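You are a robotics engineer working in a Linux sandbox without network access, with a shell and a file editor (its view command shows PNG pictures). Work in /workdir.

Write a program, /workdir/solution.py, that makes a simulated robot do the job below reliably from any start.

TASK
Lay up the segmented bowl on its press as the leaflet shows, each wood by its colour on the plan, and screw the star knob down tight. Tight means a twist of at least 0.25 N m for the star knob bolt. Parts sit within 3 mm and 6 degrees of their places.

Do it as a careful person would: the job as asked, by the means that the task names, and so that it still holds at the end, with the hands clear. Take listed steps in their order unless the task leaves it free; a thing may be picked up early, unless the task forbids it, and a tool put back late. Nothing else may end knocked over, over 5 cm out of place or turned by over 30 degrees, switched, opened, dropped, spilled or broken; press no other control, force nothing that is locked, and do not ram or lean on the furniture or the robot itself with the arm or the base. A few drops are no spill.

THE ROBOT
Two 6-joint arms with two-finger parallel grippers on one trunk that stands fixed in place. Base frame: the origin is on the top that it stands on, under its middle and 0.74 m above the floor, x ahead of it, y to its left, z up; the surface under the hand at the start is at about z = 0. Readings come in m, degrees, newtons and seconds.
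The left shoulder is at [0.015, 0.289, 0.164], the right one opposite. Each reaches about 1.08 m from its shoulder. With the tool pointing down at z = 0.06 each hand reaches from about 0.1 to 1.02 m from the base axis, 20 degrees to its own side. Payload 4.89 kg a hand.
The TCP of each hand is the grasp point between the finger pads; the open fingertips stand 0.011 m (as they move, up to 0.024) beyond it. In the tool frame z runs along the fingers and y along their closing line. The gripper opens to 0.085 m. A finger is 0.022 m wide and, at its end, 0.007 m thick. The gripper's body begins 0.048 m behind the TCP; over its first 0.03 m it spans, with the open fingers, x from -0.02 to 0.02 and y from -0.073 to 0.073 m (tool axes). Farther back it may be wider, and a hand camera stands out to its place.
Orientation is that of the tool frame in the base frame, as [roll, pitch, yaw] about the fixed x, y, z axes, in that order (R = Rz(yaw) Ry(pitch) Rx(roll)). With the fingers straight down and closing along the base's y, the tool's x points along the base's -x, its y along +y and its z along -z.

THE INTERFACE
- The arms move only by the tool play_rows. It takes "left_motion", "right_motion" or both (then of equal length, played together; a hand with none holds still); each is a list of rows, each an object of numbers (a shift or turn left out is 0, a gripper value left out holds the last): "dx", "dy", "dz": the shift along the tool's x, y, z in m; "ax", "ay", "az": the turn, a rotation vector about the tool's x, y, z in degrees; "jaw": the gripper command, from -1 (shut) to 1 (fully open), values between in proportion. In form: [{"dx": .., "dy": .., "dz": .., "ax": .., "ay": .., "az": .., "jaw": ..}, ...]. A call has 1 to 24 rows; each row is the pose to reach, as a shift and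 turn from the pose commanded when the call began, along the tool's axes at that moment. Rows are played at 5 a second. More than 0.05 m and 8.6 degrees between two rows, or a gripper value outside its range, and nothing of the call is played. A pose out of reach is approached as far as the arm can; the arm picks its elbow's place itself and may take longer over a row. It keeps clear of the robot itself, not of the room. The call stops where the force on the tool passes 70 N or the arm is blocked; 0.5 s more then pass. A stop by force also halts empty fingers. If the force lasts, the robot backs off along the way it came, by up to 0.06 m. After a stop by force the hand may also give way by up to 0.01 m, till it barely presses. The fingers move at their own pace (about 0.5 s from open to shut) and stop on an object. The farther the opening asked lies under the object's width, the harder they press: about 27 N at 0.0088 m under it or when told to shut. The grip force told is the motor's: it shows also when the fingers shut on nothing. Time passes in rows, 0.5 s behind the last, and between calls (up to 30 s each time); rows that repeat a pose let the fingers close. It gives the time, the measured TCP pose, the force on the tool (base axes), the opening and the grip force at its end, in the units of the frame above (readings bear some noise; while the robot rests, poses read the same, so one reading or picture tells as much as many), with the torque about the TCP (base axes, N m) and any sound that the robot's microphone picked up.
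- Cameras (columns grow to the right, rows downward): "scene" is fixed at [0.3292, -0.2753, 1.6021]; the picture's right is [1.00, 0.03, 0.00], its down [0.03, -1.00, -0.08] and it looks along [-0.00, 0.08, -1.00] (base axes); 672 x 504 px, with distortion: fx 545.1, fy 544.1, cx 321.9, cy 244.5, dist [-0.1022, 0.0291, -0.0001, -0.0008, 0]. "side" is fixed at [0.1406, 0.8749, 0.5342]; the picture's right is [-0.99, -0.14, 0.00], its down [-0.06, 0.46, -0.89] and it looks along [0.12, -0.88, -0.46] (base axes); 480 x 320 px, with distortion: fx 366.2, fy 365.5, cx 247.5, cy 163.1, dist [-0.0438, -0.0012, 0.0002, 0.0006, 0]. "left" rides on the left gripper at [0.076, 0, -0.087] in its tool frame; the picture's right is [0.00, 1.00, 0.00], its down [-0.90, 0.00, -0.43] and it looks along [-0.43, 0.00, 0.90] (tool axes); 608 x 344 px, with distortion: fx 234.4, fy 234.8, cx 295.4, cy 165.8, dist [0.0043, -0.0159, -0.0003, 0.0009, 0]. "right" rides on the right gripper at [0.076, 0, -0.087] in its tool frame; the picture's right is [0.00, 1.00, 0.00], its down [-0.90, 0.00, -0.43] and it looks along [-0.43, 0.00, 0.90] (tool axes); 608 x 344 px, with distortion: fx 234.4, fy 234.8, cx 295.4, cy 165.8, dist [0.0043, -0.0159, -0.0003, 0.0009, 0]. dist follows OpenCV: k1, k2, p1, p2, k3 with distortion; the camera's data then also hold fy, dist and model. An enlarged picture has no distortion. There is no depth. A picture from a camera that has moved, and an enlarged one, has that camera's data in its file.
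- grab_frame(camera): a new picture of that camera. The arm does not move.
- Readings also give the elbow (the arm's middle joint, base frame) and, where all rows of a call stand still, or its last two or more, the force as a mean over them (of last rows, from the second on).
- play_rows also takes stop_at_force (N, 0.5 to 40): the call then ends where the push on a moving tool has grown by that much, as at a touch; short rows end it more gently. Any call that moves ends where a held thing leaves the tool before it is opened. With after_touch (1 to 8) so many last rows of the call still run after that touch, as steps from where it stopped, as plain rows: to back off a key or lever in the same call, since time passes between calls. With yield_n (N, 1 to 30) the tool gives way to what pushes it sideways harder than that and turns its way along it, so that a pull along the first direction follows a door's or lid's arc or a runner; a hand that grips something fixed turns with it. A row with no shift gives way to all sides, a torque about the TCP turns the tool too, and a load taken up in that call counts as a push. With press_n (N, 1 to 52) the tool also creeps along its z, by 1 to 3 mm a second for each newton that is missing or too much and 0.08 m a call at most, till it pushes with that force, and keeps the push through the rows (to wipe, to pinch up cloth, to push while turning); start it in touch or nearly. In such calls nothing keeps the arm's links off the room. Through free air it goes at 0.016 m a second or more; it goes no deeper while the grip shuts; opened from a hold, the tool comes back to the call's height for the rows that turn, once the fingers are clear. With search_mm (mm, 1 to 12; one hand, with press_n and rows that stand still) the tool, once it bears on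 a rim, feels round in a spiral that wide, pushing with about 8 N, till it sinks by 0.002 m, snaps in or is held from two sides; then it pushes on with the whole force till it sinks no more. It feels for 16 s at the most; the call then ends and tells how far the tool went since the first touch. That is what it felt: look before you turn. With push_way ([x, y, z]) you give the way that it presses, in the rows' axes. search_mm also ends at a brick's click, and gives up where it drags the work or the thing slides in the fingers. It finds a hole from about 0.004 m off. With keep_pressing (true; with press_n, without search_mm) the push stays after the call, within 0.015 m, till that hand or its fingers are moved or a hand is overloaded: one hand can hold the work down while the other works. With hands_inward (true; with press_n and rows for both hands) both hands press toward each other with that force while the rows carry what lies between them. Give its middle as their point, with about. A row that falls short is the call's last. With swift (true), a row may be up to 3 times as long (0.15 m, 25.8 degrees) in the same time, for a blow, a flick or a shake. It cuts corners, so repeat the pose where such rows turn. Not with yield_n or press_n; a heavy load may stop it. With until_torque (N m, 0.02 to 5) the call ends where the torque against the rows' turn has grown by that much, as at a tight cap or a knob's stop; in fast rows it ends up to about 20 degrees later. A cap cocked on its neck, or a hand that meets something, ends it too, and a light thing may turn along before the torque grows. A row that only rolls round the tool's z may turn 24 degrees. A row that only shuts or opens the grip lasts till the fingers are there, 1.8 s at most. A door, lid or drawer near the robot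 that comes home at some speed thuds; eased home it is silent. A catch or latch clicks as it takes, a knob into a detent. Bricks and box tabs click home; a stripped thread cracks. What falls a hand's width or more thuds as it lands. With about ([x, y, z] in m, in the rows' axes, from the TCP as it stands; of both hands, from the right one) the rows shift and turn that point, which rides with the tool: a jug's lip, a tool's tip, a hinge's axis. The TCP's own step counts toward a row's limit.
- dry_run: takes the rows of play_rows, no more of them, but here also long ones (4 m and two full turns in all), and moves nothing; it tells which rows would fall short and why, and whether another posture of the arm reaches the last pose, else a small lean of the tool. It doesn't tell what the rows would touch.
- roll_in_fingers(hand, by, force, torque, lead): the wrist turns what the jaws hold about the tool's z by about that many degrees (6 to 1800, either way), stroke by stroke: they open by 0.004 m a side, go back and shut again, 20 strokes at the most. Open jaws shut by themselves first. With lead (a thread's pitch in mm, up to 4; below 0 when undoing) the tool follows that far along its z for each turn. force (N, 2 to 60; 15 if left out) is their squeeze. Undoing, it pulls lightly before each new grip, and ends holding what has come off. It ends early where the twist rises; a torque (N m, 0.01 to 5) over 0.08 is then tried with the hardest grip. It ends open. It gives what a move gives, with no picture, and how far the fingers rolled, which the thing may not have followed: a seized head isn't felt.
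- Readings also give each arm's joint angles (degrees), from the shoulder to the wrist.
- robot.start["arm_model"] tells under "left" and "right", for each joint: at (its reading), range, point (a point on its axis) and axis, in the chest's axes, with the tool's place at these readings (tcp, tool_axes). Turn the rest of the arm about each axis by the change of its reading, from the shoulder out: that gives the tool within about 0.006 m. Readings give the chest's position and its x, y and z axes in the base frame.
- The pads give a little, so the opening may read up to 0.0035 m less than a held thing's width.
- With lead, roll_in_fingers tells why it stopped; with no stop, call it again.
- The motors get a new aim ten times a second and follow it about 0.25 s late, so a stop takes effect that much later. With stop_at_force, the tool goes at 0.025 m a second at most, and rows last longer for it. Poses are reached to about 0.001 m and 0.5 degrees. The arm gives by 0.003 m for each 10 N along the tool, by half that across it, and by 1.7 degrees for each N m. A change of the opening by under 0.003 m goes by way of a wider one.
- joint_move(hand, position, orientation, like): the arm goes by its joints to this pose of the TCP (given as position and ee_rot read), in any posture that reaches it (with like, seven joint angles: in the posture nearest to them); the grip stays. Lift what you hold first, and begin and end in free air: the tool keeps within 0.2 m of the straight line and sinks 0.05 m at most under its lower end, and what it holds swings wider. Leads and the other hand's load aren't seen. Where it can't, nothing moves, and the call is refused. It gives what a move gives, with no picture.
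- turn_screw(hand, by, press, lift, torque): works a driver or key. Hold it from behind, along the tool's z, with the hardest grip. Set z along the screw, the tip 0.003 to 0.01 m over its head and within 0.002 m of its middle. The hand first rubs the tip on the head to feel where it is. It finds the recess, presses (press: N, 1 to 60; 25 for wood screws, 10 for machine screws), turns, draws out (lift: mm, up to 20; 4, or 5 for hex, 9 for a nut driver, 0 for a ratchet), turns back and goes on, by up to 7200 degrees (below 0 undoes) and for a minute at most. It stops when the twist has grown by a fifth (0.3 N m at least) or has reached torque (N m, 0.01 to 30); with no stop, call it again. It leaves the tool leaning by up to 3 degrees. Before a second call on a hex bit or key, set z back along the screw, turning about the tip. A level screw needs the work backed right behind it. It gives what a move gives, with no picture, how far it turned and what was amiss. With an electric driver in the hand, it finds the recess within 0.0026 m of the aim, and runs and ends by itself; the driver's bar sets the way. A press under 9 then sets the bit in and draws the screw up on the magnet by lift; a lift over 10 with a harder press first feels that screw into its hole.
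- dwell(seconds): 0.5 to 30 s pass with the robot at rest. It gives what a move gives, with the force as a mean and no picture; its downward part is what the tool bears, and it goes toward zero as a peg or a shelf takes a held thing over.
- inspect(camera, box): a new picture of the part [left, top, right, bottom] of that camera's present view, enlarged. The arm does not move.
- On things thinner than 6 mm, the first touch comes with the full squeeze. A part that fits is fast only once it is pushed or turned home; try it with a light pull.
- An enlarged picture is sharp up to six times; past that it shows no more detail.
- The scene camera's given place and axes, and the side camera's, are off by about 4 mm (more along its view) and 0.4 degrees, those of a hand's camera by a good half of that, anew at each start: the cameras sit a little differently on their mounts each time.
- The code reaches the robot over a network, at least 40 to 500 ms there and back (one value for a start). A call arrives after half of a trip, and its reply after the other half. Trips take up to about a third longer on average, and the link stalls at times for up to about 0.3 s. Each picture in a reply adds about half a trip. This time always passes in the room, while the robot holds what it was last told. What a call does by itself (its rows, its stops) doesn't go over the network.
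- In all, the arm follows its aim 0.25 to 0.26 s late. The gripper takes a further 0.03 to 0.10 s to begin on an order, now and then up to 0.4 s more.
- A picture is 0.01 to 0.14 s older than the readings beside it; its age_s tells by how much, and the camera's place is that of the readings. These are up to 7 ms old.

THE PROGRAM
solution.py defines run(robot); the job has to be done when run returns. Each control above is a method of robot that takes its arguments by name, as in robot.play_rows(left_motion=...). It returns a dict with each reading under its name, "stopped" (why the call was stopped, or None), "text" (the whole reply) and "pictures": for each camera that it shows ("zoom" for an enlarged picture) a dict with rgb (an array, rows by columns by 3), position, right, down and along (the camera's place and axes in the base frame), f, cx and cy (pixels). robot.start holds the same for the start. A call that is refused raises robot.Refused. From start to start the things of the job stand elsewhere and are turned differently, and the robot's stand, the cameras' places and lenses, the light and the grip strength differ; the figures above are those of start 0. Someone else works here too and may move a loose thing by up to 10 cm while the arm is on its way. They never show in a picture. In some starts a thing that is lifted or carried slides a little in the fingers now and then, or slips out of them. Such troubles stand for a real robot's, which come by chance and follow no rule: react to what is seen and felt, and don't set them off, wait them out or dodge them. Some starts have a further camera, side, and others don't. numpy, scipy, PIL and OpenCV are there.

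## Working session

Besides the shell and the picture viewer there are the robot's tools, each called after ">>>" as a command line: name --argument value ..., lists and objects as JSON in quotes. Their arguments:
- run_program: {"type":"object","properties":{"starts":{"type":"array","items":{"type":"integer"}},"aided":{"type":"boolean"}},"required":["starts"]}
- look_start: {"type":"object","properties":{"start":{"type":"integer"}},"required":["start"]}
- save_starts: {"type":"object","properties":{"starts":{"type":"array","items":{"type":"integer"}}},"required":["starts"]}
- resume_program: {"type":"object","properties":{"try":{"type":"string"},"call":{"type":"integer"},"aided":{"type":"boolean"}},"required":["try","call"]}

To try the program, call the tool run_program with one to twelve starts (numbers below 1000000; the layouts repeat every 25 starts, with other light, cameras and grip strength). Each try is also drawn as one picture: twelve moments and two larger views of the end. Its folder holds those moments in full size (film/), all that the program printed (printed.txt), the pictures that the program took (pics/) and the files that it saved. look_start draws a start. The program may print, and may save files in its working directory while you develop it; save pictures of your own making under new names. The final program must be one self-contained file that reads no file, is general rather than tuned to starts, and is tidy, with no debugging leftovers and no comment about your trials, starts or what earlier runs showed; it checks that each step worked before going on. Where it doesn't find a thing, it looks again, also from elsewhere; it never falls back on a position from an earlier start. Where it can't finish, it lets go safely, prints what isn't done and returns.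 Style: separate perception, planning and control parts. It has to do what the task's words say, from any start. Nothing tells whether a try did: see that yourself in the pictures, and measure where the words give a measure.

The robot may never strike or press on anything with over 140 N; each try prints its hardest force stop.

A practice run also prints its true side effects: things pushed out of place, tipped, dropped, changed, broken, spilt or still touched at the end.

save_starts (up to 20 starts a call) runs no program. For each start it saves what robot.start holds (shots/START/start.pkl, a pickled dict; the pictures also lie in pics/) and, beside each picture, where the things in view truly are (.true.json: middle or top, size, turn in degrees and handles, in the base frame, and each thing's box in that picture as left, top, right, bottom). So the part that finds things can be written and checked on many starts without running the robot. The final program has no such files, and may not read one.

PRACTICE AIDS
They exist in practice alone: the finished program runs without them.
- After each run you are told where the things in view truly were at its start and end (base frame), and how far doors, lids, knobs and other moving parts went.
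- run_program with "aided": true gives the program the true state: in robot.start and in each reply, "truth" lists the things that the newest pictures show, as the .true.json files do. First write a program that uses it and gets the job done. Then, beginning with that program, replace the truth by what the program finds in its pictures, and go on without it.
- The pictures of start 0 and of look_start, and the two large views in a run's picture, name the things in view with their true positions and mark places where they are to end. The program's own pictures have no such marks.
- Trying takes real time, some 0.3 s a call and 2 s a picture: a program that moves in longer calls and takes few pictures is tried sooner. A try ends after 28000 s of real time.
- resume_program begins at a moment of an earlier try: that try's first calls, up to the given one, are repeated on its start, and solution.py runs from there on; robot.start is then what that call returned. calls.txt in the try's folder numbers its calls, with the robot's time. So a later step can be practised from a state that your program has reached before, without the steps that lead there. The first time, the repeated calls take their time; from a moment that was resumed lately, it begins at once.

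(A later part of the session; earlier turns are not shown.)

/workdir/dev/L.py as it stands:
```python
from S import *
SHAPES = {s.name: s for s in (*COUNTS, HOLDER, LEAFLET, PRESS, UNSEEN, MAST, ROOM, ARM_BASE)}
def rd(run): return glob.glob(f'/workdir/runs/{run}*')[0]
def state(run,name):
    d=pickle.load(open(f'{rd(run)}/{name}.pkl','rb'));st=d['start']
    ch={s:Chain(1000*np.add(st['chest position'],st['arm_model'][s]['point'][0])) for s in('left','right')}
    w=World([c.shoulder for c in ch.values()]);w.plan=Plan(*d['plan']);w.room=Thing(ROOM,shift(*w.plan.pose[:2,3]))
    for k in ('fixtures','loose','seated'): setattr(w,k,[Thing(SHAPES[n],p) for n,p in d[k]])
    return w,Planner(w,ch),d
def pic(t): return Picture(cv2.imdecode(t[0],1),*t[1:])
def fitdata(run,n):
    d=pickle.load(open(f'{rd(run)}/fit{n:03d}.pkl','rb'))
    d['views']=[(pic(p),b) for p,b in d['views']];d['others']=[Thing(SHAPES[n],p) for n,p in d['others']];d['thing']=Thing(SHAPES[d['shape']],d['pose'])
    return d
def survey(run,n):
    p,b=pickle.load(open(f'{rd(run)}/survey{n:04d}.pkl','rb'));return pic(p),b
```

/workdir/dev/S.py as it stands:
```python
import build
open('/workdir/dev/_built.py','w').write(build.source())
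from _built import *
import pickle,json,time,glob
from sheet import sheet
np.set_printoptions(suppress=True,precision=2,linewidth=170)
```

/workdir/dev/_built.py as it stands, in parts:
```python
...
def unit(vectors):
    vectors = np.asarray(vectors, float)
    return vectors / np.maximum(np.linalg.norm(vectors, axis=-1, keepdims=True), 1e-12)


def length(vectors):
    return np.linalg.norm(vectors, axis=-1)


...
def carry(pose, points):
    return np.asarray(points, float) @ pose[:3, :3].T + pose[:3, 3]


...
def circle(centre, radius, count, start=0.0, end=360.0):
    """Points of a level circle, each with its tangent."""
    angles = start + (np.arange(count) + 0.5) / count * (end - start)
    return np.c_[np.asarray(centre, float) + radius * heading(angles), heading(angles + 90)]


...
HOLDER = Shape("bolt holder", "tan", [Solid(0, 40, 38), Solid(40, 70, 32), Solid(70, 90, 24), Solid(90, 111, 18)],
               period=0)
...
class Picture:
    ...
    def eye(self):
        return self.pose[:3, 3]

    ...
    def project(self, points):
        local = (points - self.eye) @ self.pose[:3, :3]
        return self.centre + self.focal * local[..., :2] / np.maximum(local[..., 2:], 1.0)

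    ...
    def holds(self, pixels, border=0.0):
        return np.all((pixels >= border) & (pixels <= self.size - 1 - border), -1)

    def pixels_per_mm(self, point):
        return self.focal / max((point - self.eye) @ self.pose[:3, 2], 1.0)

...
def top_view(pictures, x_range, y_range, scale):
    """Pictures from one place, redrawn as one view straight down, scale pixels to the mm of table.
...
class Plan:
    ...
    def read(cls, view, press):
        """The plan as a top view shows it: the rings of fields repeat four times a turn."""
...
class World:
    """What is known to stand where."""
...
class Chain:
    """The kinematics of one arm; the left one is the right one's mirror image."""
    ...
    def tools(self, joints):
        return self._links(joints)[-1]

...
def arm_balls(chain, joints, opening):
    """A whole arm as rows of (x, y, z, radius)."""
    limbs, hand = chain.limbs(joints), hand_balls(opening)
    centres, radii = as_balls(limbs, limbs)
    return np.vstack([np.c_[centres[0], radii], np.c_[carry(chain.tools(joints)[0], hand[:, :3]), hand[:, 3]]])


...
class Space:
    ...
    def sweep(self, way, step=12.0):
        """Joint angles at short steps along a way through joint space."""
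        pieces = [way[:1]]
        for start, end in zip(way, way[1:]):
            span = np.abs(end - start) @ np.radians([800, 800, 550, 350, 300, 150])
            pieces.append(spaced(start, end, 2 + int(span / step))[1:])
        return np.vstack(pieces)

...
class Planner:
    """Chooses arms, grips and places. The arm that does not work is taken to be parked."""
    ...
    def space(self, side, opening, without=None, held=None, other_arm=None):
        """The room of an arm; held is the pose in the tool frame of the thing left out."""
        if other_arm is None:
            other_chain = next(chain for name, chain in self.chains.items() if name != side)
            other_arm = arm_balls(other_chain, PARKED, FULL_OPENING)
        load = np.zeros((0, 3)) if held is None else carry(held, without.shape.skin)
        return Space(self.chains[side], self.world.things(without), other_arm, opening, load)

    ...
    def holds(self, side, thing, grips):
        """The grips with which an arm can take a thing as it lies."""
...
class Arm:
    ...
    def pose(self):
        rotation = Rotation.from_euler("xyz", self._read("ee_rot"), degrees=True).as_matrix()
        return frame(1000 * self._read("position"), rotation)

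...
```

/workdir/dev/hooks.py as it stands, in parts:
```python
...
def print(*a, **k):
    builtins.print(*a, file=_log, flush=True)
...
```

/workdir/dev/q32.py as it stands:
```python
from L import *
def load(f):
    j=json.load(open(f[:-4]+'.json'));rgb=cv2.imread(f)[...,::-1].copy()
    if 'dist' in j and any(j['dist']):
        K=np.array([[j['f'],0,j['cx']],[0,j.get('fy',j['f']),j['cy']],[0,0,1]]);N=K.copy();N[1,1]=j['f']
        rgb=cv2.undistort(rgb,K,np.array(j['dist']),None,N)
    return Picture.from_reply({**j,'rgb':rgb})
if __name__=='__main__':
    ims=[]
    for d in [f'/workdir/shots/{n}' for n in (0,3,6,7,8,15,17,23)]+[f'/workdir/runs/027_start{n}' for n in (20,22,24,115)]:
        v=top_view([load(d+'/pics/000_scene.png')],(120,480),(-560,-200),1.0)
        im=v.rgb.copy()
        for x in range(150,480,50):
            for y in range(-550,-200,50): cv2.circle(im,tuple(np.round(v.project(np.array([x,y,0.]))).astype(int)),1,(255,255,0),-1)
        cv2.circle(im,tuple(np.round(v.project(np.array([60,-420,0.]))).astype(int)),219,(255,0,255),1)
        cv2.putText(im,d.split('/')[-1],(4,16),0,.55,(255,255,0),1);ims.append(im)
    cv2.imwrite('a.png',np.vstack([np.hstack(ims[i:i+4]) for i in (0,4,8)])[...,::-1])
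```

```bash
cd /workdir; cat src/22_finder.py src/20_picture.py; grep -o "{[^{]*holder[^}]*}" shots/23/pics/*.true.json | head -3; python - <<'E'
import json,glob
for f in glob.glob('/workdir/shots/23/pics/*.true.json'):
    for t in json.load(open(f))['things']:
        if not 'segment' in t['name']: print(f[-22:],t)
E
```

```text
# the tints of each colour, less the table's
COLOURS = {
    "table": [(0.0, 0.0, 0.0), (0.0, -0.03, -0.7)],
    "grey": [(0.38, -0.02, 0.5), (0.34, -0.05, -0.9), (0.14, -0.03, -1.6)],
    "cream": [(0.5, -0.26, 0.3), (0.45, -0.16, 1.0)],
    "tan": [(0.62, -0.45, 0.0)],
    "orange": [(0.84, -0.7, 0.0), (0.82, -0.55, 0.0)],
    "brown": [(0.74, -0.29, -0.7)],
    "red": [(1.3, -0.35, -0.6)],
}


def colour_labels(picture):
    """For each pixel, which of the job's colours it has."""
    tints, weights = picture.tints - picture.table_tint, np.array([1, 1, 0.15], np.float32)
    return np.argmin([np.min([np.sum(((tints - np.float32(tint)) * weights) ** 2, -1) for tint in tones], 0)
                      for tones in COLOURS.values()], 0)


def grown(mask, pixels):
    size = 2 * round(pixels) + 1
    return cv2.dilate(mask.astype(np.uint8), cv2.getStructuringElement(cv2.MORPH_ELLIPSE, (size, size))) > 0


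def hull_of_largest(mask):
    """The convex hull of a mask's largest patch."""
    patches, _ = cv2.findContours(mask.astype(np.uint8), cv2.RETR_EXTERNAL, cv2.CHAIN_APPROX_SIMPLE)
    hull = np.zeros(mask.shape, np.uint8)
    if patches:
        cv2.fillConvexPoly(hull, cv2.convexHull(max(patches, key=cv2.contourArea)), 1)
    return hull > 0


def silhouette(picture, thing, corner=(0, 0), size=None):
    """The pixels that a thing covers, in the whole picture or in a window of it."""
    def filled(points):
        local = (carry(thing.pose, points) - picture.eye) @ picture.pose[:3, 2]
        pixels = picture.project(carry(thing.pose, points[local > 20])) - corner
        mask = np.zeros(tuple(picture.size if size is None else size)[::-1], np.uint8)
        if len(pixels) > 2:
            cv2.fillConvexPoly(mask, cv2.convexHull(np.round(16 * pixels).astype(np.int32)), 1, shift=4)
        return mask > 0

    covered = False
    for solid in thing.shape.solids:
        part = filled(solid.corners)
        if solid.bore:
            ends = [carry(solid.pose, circle((0, 0, z), solid.bore, 36)[:, :3]) for z in (solid.bottom, solid.top)]
            part &= ~(filled(ends[0]) & filled(ends[1]))
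        covered = covered | part
    return covered


def robot_silhouette(picture, balls):
    mask = np.zeros(picture.rgb.shape[:2], np.uint8)
    for *centre, radius in balls:
        if (centre - picture.eye) @ picture.pose[:3, 2] > 1.3 * radius:
            rim = np.array(centre) + radius * heading(np.arange(0, 360, 30)) @ facing(picture.eye - centre).T
            cv2.fillConvexPoly(mask, cv2.convexHull(np.round(picture.project(rim)).astype(np.int32)), 1)
    return mask > 0


class Finder:
    """Finds things on the table by their colour and silhouette, in a top view of 1 pixel to the mm."""

    def __init__(self, view, balls, fixtures, doubt, bounds):
        """Searches within bounds. The robot's balls and the fixtures are left out, with a border of doubt mm."""
        self.view = view
        places = view.on_level(view.pixels, 0.0)[..., :2]
        table = np.all((places > bounds[0]) & (places < bounds[1]), -1) & view.rgb.any(-1)
        robot = np.any([robot_silhouette(view, balls), *(silhouette(view, thing) for thing in fixtures)], 0)
        view.table_tint = np.median(view.tints[table & ~robot], 0)
        labels = colour_labels(view)
        self.colours = {name: (labels == index) & view.rgb.any(-1) for index, name in enumerate(COLOURS)}
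        overexposed = view.smooth[..., :2].min(-1) > 235
        self.colours["cream"] |= overexposed & self.colours["grey"]
        self.colours["mixed"] = ~self.colours["table"]
        table &= hull_of_largest(self.colours["table"] & ~grown(robot, doubt) & table)
        table &= grown(~robot, doubt + 8)
        self.open = table & ~(grown(robot, doubt) & (self.colours["grey"] | robot & self.colours["table"]))

    def account_for(self, thing, doubt=3.0):
        """Takes a thing's pixels out of the search."""
        covered = silhouette(self.view, thing)
        covered |= grown(covered, doubt) & ~self.colours["table"]
        self.open &= ~covered | (self.colours["grey"] if thing.shape is HOLDER else False)

    def _evidence(self, shape):
        """1 where a pixel speaks for the shape, -1 where it speaks against it."""
        cases = [~self.open, self.colours[shape.colour], self.colours["table"]]
        return np.select(cases, [0, 1, -1], 0.25).astype(np.float32)

    def _template(self, shape, place, yaw):
        """A thing at rest with its heart over a place, its picture, and where the picture's corner lies."""
        heart = carry(shape.rests[0], shape.heart)
        thing = Thing(shape, flat(*place[:2], 0, yaw) @ shift(-heart[0], -heart[1]) @ shape.rests[0])
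        pixels = self.view.project(thing.corners)
        corner = np.floor(pixels.min(0) - 6).astype(int)
        return thing, silhouette(self.view, thing, corner, np.ceil(pixels.max(0) + 7).astype(int) - corner), corner

    def _promise(self, shape):
        """For each pixel, how much its surroundings look like the shape's heart."""
        span = round(shape.reach + 20)
        place = self.view.on_level(self.view.size / 2, 0.0)
        kernel = 0.0
        for yaw in np.arange(0, max(shape.period, 1), 30):
            thing = self._template(shape, place, yaw)[0]
            corner = np.round(self.view.project(carry(thing.pose, shape.heart))) - span
            kernel += silhouette(self.view, thing, corner, (2 * span + 1,) * 2)
        kernel = kernel.astype(np.float32) ** 3
        return cv2.filter2D(self._evidence(shape), -1, kernel / kernel.sum(), borderType=cv2.BORDER_CONSTANT)

    def _slide(self, shape, evidence, place, yaw, reach):
        """The best fit of one silhouette within reach of a place: score, place, yaw and thing."""
        thing, mask, corner = self._template(shape, place, yaw)
        border = grown(mask, 4) & ~grown(mask, 1)
        offset = np.float32([[1, 0, reach - corner[0]], [0, 1, reach - corner[1]]])
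        window = cv2.warpAffine(evidence, offset, (mask.shape[1] + 2 * reach, mask.shape[0] + 2 * reach))
        inside, spill = (cv2.matchTemplate(values, np.float32(part / part.sum()), cv2.TM_CCORR)
                         for values, part in ((window, mask), (np.maximum(window, 0), border)))
        _, score, _, best = cv2.minMaxLoc(inside - 0.6 * spill)
        step = np.array([best[0] - reach, reach - best[1], 0]) / self.view.pixels_per_mm(thing.centre)
        return score, place + step, yaw, Thing(shape, frame(step) @ thing.pose)

    def _match(self, shape, pixel):
        """The pose near a pixel in which the shape fits best, and its score."""
        evidence, reach = self._evidence(shape), round(8 + shape.reach / 4)
        place = self.view.on_level(pixel, carry(shape.rests[0], shape.heart)[2])
        yaws = range(-40, 41, 10) if shape is LEAFLET else range(0, 360, 10) if shape.period == 360 else [0]
        _, place, yaw, _ = max((self._slide(shape, evidence, place, yaw, reach) for yaw in yaws), key=first_item)
        score, _, _, thing = max((self._slide(shape, evidence, place, yaw + more, 8) for more in range(-6, 7, 2)),
                                 key=first_item)
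        return score, thing

    def find(self, shapes, most=1, least_score=0.4):
        """Up to so many things of shapes that share a colour, the clearest first."""
        promise, found = self._promise(shapes[0]), []
        for _ in range(most + 5):
            _, peak, _, pixel = cv2.minMaxLoc(promise)
            if peak < 0.05:
                break
            cv2.circle(promise, pixel, round(0.5 * shapes[0].reach), -1.0, -1)
            score, thing = max((self._match(shape, pixel) for shape in shapes), key=first_item)
            if score > least_score:
                found.append((score, thing))
                promise[silhouette(self.view, thing)] = -1
        kept = []
        for score, thing in sorted(found, key=first_item, reverse=True):
            if len(kept) < most and all(other.distance(thing.centre) > 0 for other in kept):
                thing.score = score #DEV
                kept.append(thing)
                self.account_for(thing)
        return kept


# ======================================================================================
# Perception
# ======================================================================================

class Picture:
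    """A picture without distortion; its pose has x to the right, y downward and z along the view.

    table_tint is how its camera sees the bare table, once that is known.
    """

    def __init__(self, rgb, pose, focal, centre, table_tint=None):
        self.rgb, self.pose, self.focal, self.centre = rgb, pose, focal, np.asarray(centre, float)
        self.size = np.array(rgb.shape[1::-1])
        self.table_tint = table_tint

    @classmethod
    def from_reply(cls, data):
        left, _, right = np.linalg.svd(np.array([data["right"], data["down"], data["along"]], float).T)
        pose = frame(1000 * np.asarray(data["position"], float), left @ right)
        return cls(np.asarray(data["rgb"]), pose, float(data["f"]), (data["cx"], data["cy"]))

    def placed(self, pose, table_tint=None):
        return Picture(self.rgb, pose, self.focal, self.centre, self.table_tint if table_tint is None else table_tint)

    @property
    def eye(self):
        return self.pose[:3, 3]

    @property
    def pixels(self):
        return np.dstack(np.meshgrid(*map(np.arange, self.size)))

    @cached_property
    def smooth(self):
        return cv2.GaussianBlur(self.rgb.astype(np.float32), (0, 0), 0.7)

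    @property
    def tints(self):
        """ln(red / green), ln(blue / green) and ln(green) of each pixel."""
        logs = np.log(self.smooth + 4)
        return np.dstack([logs[..., 0] - logs[..., 1], logs[..., 2] - logs[..., 1], logs[..., 1]])

    def project(self, points):
        local = (points - self.eye) @ self.pose[:3, :3]
        return self.centre + self.focal * local[..., :2] / np.maximum(local[..., 2:], 1.0)

    def on_level(self, pixels, height):
        """The points at a height that pixels show."""
        pixels = (np.asarray(pixels, float) - self.centre) / self.focal
        rays = np.concatenate([pixels, np.ones_like(pixels[..., :1])], -1) @ self.pose[:3, :3].T
        return self.eye + rays * (height - self.eye[2]) / rays[..., 2:]

    def holds(self, pixels, border=0.0):
        return np.all((pixels >= border) & (pixels <= self.size - 1 - border), -1)

    def pixels_per_mm(self, point):
        return self.focal / max((point - self.eye) @ self.pose[:3, 2], 1.0)

    def frame_round(self, points, border):
        """The box [left, top, right, bottom] in this view that holds the points with a border."""
        pixels, border = self.project(points), border * self.pixels_per_mm(np.mean(points, 0))
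        low = np.clip(pixels.min(0) - border, 0, self.size - 60)
        return np.r_[low, np.clip(pixels.max(0) + border, low + 60, self.size)]


def top_view(pictures, x_range, y_range, scale):
    """Pictures from one place, redrawn as one view straight down, scale pixels to the mm of table.

    What none of them shows is black.
    """
    eye = pictures[0].eye
    size = int((x_range[1] - x_range[0]) * scale), int((y_range[1] - y_range[0]) * scale)
    view = Picture(np.zeros((size[1], size[0], 3), np.uint8), frame(eye, np.diag([1.0, -1, -1])), scale * eye[2],
                   (scale * (eye[0] - x_range[0]), scale * (y_range[1] - eye[1])))
    points = view.on_level(view.pixels, 0.0)
    for picture in pictures:
        pixels = picture.project(points).astype(np.float32)
        shown = picture.holds(pixels, 2)
        view.rgb[shown] = np.maximum(cv2.remap(picture.rgb, pixels, None, cv2.INTER_LINEAR)[shown], 1)
    return view
```

```bash
cd /workdir/dev; cat > q38.py <<'E'
from L import *
C=np.load('cams.npy')
ch={s:Chain(np.array([60,y,164.])) for s,y in(('left',420),('right',-420))}
# where parts have been seen
P=[]
for d in sorted(glob.glob('/workdir/runs/02*_start*')):
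    st=sorted(glob.glob(d+'/state0*.pkl'))
    if st: P+=[p[:3,3] for nm,p in pickle.load(open(st[0],'rb'))['loose']]
P=np.array(P);print(P.min(0),P.max(0),np.percentile(P,[1,5,95,99],axis=0).round());P[:,2]=10
G=np.array([(x,y,10.) for x in range(60,760,20) for y in range(-700,560,20)])
def hidden(Q,eye,B):
    r=unit(eye-Q);o=B[None,:,:3]-Q[:,None];a=(o*r[:,None]).sum(-1)
    return np.any((a>0)&((o**2).sum(-1)-a*a<(B[:,3]+10)**2),1)
def ev(q):
    B=np.vstack([arm_balls(c,np.array(q,float),85) for c in ch.values()])
    h=np.array([hidden(P,e,B).mean() for e in C]);g=np.array([hidden(G,e,B).mean() for e in C])
    T=ch['right'].tools(np.array(q,float))[0]
    print(q,'parts hidden mean %.4f max %.3f | grid mean %.3f max %.3f'%(h.mean(),h.max(),g.mean(),g.max()),T[:3,3].round(),'near cam',round(min((length(B[:,:3]-e)-B[:,3]).min() for e in C)))
for q in ([-160,15,65,80,90,0],[90,-45,80,35,90,0],[90,-30,110,80,90,0],[90,-45,125,80,90,0],[70,-45,100,55,90,0],[110,-30,110,80,90,0],[120,-20,110,90,90,0],[130,-10,110,100,90,0],[150,0,100,100,90,0],[160,15,65,80,90,0],[160,10,90,100,90,0],[120,-45,125,80,90,0],[90,-55,140,85,90,0]): ev(q)
E
OMP_NUM_THREADS=1 python q38.py
```

```text
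[   6.22 -630.82    0.  ] [650.94 528.8  125.56] [[  51. -525.    0.]
 [ 116. -418.    0.]
 [ 564.  393.   20.]
 [ 597.  480.   22.]]
[-160, 15, 65, 80, 90, 0] parts hidden mean 0.0000 max 0.003 | grid mean 0.060 max 0.080 [-454. -750.  401.] near cam 480
[90, -45, 80, 35, 90, 0] parts hidden mean 0.0003 max 0.016 | grid mean 0.035 max 0.136 [ -74. -396.  544.] near cam 267
[90, -30, 110, 80, 90, 0] parts hidden mean 0.0232 max 0.127 | grid mean 0.084 max 0.197 [ -74. -146.  358.] near cam 439
[90, -45, 125, 80, 90, 0] parts hidden mean 0.0066 max 0.060 | grid mean 0.058 max 0.131 [ -74. -234.  291.] near cam 517
[70, -45, 100, 55, 90, 0] parts hidden mean 0.0054 max 0.123 | grid mean 0.052 max 0.188 [ -25. -261.  447.] near cam 366
[110, -30, 110, 80, 90, 0] parts hidden mean 0.0048 max 0.104 | grid mean 0.057 max 0.174 [-159. -209.  358.] near cam 454
[120, -20, 110, 90, 90, 0] parts hidden mean 0.0026 max 0.060 | grid mean 0.054 max 0.179 [-229. -187.  321.] near cam 498
[130, -10, 110, 100, 90, 0] parts hidden mean 0.0030 max 0.047 | grid mean 0.053 max 0.164 [-308. -190.  272.] near cam 490
[150, 0, 100, 100, 90, 0] parts hidden mean 0.0025 max 0.050 | grid mean 0.052 max 0.127 [-428. -293.  279.] near cam 465
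[160, 15, 65, 80, 90, 0] parts hidden mean 0.0000 max 0.000 | grid mean 0.038 max 0.063 [-546. -342.  401.] near cam 471
[160, 10, 90, 100, 90, 0] parts hidden mean 0.0000 max 0.003 | grid mean 0.040 max 0.079 [-512. -354.  272.] near cam 463
[120, -45, 125, 80, 90, 0] parts hidden mean 0.0020 max 0.042 | grid mean 0.053 max 0.137 [-149. -326.  291.] near cam 528
[90, -55, 140, 85, 90, 0] parts hidden mean 0.0017 max 0.017 | grid mean 0.051 max 0.098 [ -74. -278.  200.] near cam 610
```

```bash
cd /workdir/dev; cat > q39.py <<'E'
exec(open('q38.py').read().split('def ev')[0])
Z=np.array([(60+r*np.cos(a),-420+r*np.sin(a),z) for r in (170,200,230) for a in np.radians(range(-30,61,10)) for z in (10,70)])
PR=np.array([(x+r*np.cos(a),y+r*np.sin(a),18) for x,y in((330,-100),(380,-150),(380,50)) for r in (110,) for a in np.radians(range(0,360,30))])
w=World([c.shoulder for c in ch.values()]);Pl=Planner(w,ch)
start=np.array([-5,-8,100,90,90,0.]);res=[]
for pan in (90,105,120,135,150):
  for lift in (-55,-45,-35,-25,-15,0):
    for ahead in (170,230,300):
     for up in (0,1):
      s=(ahead-100-425*np.sin(np.radians(lift)))/392
      if abs(s)>1: continue
      fa=np.degrees(np.arcsin(s));fa=fa if up else 180-fa
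      q=np.array([pan,lift,fa-lift,fa,90,0]).round()
      if q[2]>155 or q[2]<20: continue
      B=np.vstack([arm_balls(c,q,85) for c in ch.values()])
      sp=Pl.space('right',85,other_arm=arm_balls(ch['left'],q,85))
      room=sp.room(sp.sweep(np.array([start,q]),30)).min()
      if room<15: continue
      z=np.array([hidden(Z,e,B).mean() for e in C]);p=np.array([hidden(PR,e,B).mean() for e in C]);h=np.array([hidden(P[::5],e,B).mean() for e in C])
      res.append((z.mean()+p.mean(),q,room,z.mean(),z.max(),p.max(),h.mean(),ch['right'].tools(q)[0][:3,3].round()))
for r in sorted(res,key=lambda r:r[0])[:14]: print(r[1],'room %.0f zone %.3f max %.2f press max %.2f parts %.4f'%r[2:7],r[7])
E
OMP_NUM_THREADS=1 python q39.py
```

```text
[   6.22 -630.82    0.  ] [650.94 528.8  125.56] [[  51. -525.    0.]
 [ 116. -418.    0.]
 [ 564.  393.   20.]
 [ 597.  480.   22.]]
[105. -25. 153. 128.  90.   0.] room 15 zone 0.004 max 0.20 press max 0.00 parts 0.0005 [-129. -233.   66.]
[120. -35. 143. 108.  90.   0.] room 26 zone 0.005 max 0.23 press max 0.00 parts 0.0002 [-171. -289.  149.]
[105. -35. 143. 108.  90.   0.] room 36 zone 0.006 max 0.28 press max 0.00 parts 0.0005 [-129. -233.  149.]
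[135. -35. 143. 108.  90.   0.] room 18 zone 0.015 max 0.32 press max 0.00 parts 0.0008 [-197. -353.  149.]
[ 90. -25. 153. 128.  90.   0.] room 15 zone 0.016 max 0.23 press max 0.00 parts 0.0037 [ -74. -191.   66.]
[135. -45. 116.  71.  90.   0.] room 30 zone 0.024 max 0.65 press max 0.00 parts 0.0012 [-155. -394.  350.]
[120. -45. 116.  71.  90.   0.] room 35 zone 0.028 max 0.75 press max 0.00 parts 0.0015 [-141. -340.  350.]
[150. -45. 116.  71.  90.   0.] room 28 zone 0.033 max 0.52 press max 0.00 parts 0.0016 [-154. -451.  350.]
[ 90. -35. 143. 108.  90.   0.] room 40 zone 0.036 max 0.37 press max 0.00 parts 0.0046 [ -74. -191.  149.]
[105. -45. 116.  71.  90.   0.] room 40 zone 0.046 max 0.88 press max 0.00 parts 0.0021 [-113. -290.  350.]
[ 90. -45. 116.  71.  90.   0.] room 40 zone 0.068 max 0.92 press max 0.00 parts 0.0035 [ -74. -250.  350.]
```

```bash
cd /workdir/dev; cat > q34.py <<'E'
from q32 import *
import os
ims=[]
for r in ('027_start23','027_start115','025_start90'):
    d=f'/workdir/runs/{r}/pics/'
    v=top_view([load(d+'000_scene.png')],(60,460),(-560,-160),1.2);ims.append(v.rgb)
    print(r,v.eye)
a=np.hstack(ims);ims=[]
for r in ('027_start23','027_start115','025_start90'):
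    d=f'/workdir/runs/{r}/pics/'
    fs=sorted(f for f in os.listdir(d) if f.endswith('zoom.png'))
    v=top_view([load(d+f) for f in fs[:9]],(60,460),(-560,-160),1.2);ims.append(v.rgb)
im=np.vstack([a,np.hstack(ims)])
cv2.imwrite('a.png',(255*(im/255.)**.7).astype(np.uint8)[...,::-1])
E
OMP_NUM_THREADS=1 python q34.py; cat /workdir/src/00_geometry.py | sed -n 95,164p; grep -h -i "holder" /workdir/start0/pics/*.json | head -3 | cut -c1-600
```

```text
027_start23 [ -39.6   78.7 1157.9]
027_start115 [ 186.9 -199.8 1250.7]
025_start90 [  89.1  -77.  1238.1]

def apart(first, second):
    """How far two poses lie apart, and by what angle."""
    cos = (np.sum(first[:3, :3] * second[:3, :3]) - 1) / 2
    return length(first[:3, 3] - second[:3, 3]), math.degrees(math.acos(np.clip(cos, -1, 1)))


def lean(pose):
    """The angle between a pose's z axis and the vertical."""
    return math.degrees(math.acos(np.clip(pose[2, 2], -1, 1)))


def facing(direction):
    """A rotation whose z axis points along a direction."""
    z_axis = unit(direction)
    x_axis = unit(np.cross((0, 1, 0) if abs(z_axis[1]) < 0.9 else (1, 0, 0), z_axis))
    return np.c_[x_axis, np.cross(z_axis, x_axis), z_axis]


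def spun_like(pose, other):
    """A pose, turned about its own z axis until it is most like another."""
    rest = pose[:3, :3].T @ other[:3, :3]
    return pose @ turn("z", bearing((rest[0, 0] + rest[1, 1], rest[1, 0] - rest[0, 1])))


def straight(start, end, step, swing):
    """Poses along the straight way from start (left out) to end."""
    twist = to_twist(inverse(start) @ end)
    count = max(1, math.ceil(length(twist[:3]) / step), math.ceil(length(twist[3:]) / swing))
    return [start @ from_twist(twist * k / count) for k in range(1, count + 1)]


def spaced(start, end, count):
    return np.linspace(np.asarray(start, float), np.asarray(end, float), count)


DOWN = turn("y", 180)


class Solid:
    """A convex prism, a cylinder or a tube that stands along the z axis of its pose."""

    def __init__(self, bottom, top, radius=0.0, bore=0.0, outline=None, pose=np.eye(4)):
        self.bottom, self.top, self.radius, self.bore = bottom, top, radius, bore
        self.pose, self.back = pose, inverse(pose)
        self.outline = None if outline is None else np.asarray(outline, float)
        rim = radius * heading(np.arange(0, 360, 15))[:, :2] if outline is None else self.outline
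        sides = np.roll(rim, -1, 0) - rim
        self.normals = unit(np.c_[sides[:, 1], -sides[:, 0]])
        self.offsets = np.sum(self.normals * rim, 1)
        self.corners = carry(pose, [(x, y, z) for z in (bottom, top) for x, y in rim])

    def distance(self, points):
        """The signed distance from its surface."""
        local = carry(self.back, points)
        if self.outline is None:
            radial = np.hypot(local[..., 0], local[..., 1])
            across = radial - self.radius
            if self.bore:
                across = np.maximum(across, self.bore - radial)
        else:
            across = np.max(local[..., :2] @ self.normals.T - self.offsets, -1)
        along = np.maximum(self.bottom - local[..., 2], local[..., 2] - self.top)
        outside = np.hypot(np.maximum(across, 0), np.maximum(along, 0))
        return outside + np.minimum(np.maximum(across, along), 0)


def box(x_range, y_range, z_range, pose=np.eye(4)):
    (x0, x1), (y0, y1) = x_range, y_range
    return Solid(*z_range, outline=[(x0, y0), (x1, y0), (x1, y1), (x0, y1)], pose=pose)
```

View /workdir/dev/a.png

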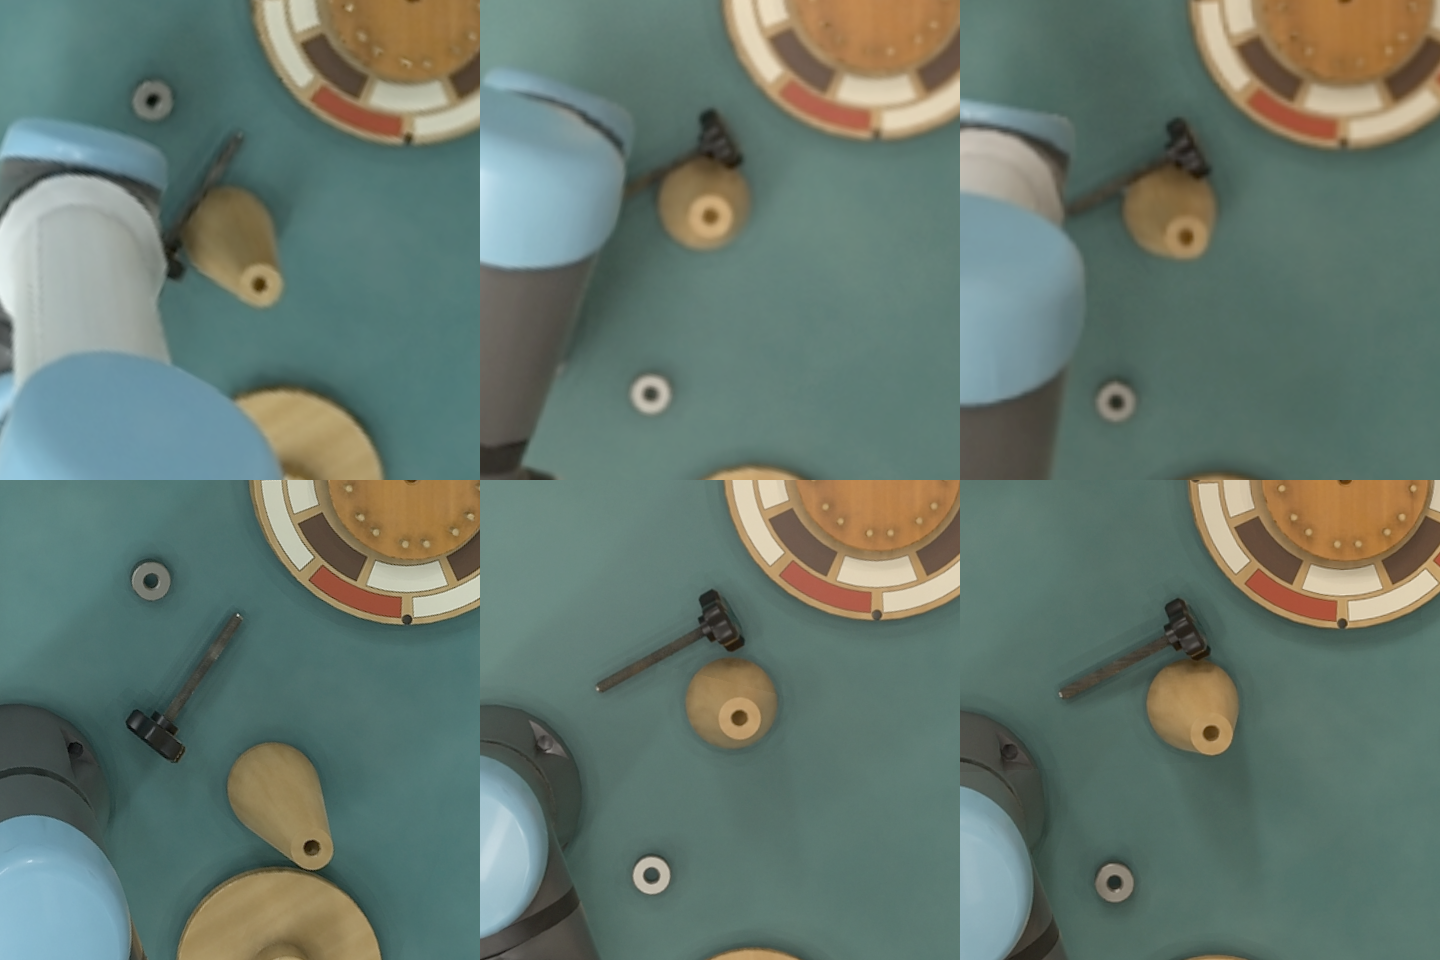

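```bash
cd /workdir/dev; cat > q40.py <<'E'
from q32 import *
import os
out=[]
for run in ('025_start90','023_start53','025_start82','023_start58','023_start56','025_start75'):
    st=sorted(glob.glob(rd(run)+'/state0*'))
    w,P,v=state(run,st[-1].split('/')[-1][:-4]);h=[t for t in w.loose if t.shape is HOLDER][0]
    top=carry(h.pose,np.array([0,0,111.]))
    for f in sorted(glob.glob(rd(run)+'/fit*.pkl')):
        d=fitdata(run,int(f[-7:-4]))
        for p,b in d['views']:
            if p.holds(p.project(top),40) and (top-p.eye)@p.pose[:3,2]>30: out.append((-p.pixels_per_mm(top),run,f[-7:-4],p,h))
out.sort(key=lambda o:o[0]);ims=[]
for s,run,n,p,h in out[:6]:
    im=(255*(p.rgb/255.)**.7).astype(np.uint8);im=cv2.resize(im,None,fx=2,fy=2,interpolation=cv2.INTER_CUBIC)
    for z,r in((111,16),(111,5.5),(0,38),(40,32)):
        for q in p.project(carry(h.pose,circle((0,0,z),r,40)[:,:3])): cv2.circle(im,tuple(np.round(q*2+.5).astype(int)),1,(0,255,255),-1)
    c=(p.project(carry(h.pose,np.array([0,0,70.])))*2).astype(int);im=np.pad(im,((300,300),(300,300),(0,0)))[c[1]:c[1]+600,c[0]:c[0]+600]
    ims.append(cv2.resize(im,(600,600)));print(run,n,round(-s,1),p.eye.round())
while len(ims)<6: ims.append(ims[0]*0)
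cv2.imwrite('a.png',np.vstack([np.hstack(ims[:3]),np.hstack(ims[3:])])[...,::-1])
E
OMP_NUM_THREADS=1 python q40.py
```

```text
023_start58 108 1.3 [597. -25. 345.]
025_start90 094 1.3 [345. -84. 257.]
023_start56 122 1.2 [566. -44. 307.]
025_start82 111 1.1 [434. -37. 252.]
025_start75 146 1.1 [524.  -0. 321.]
025_start82 112 1.1 [434. -40. 239.]
```

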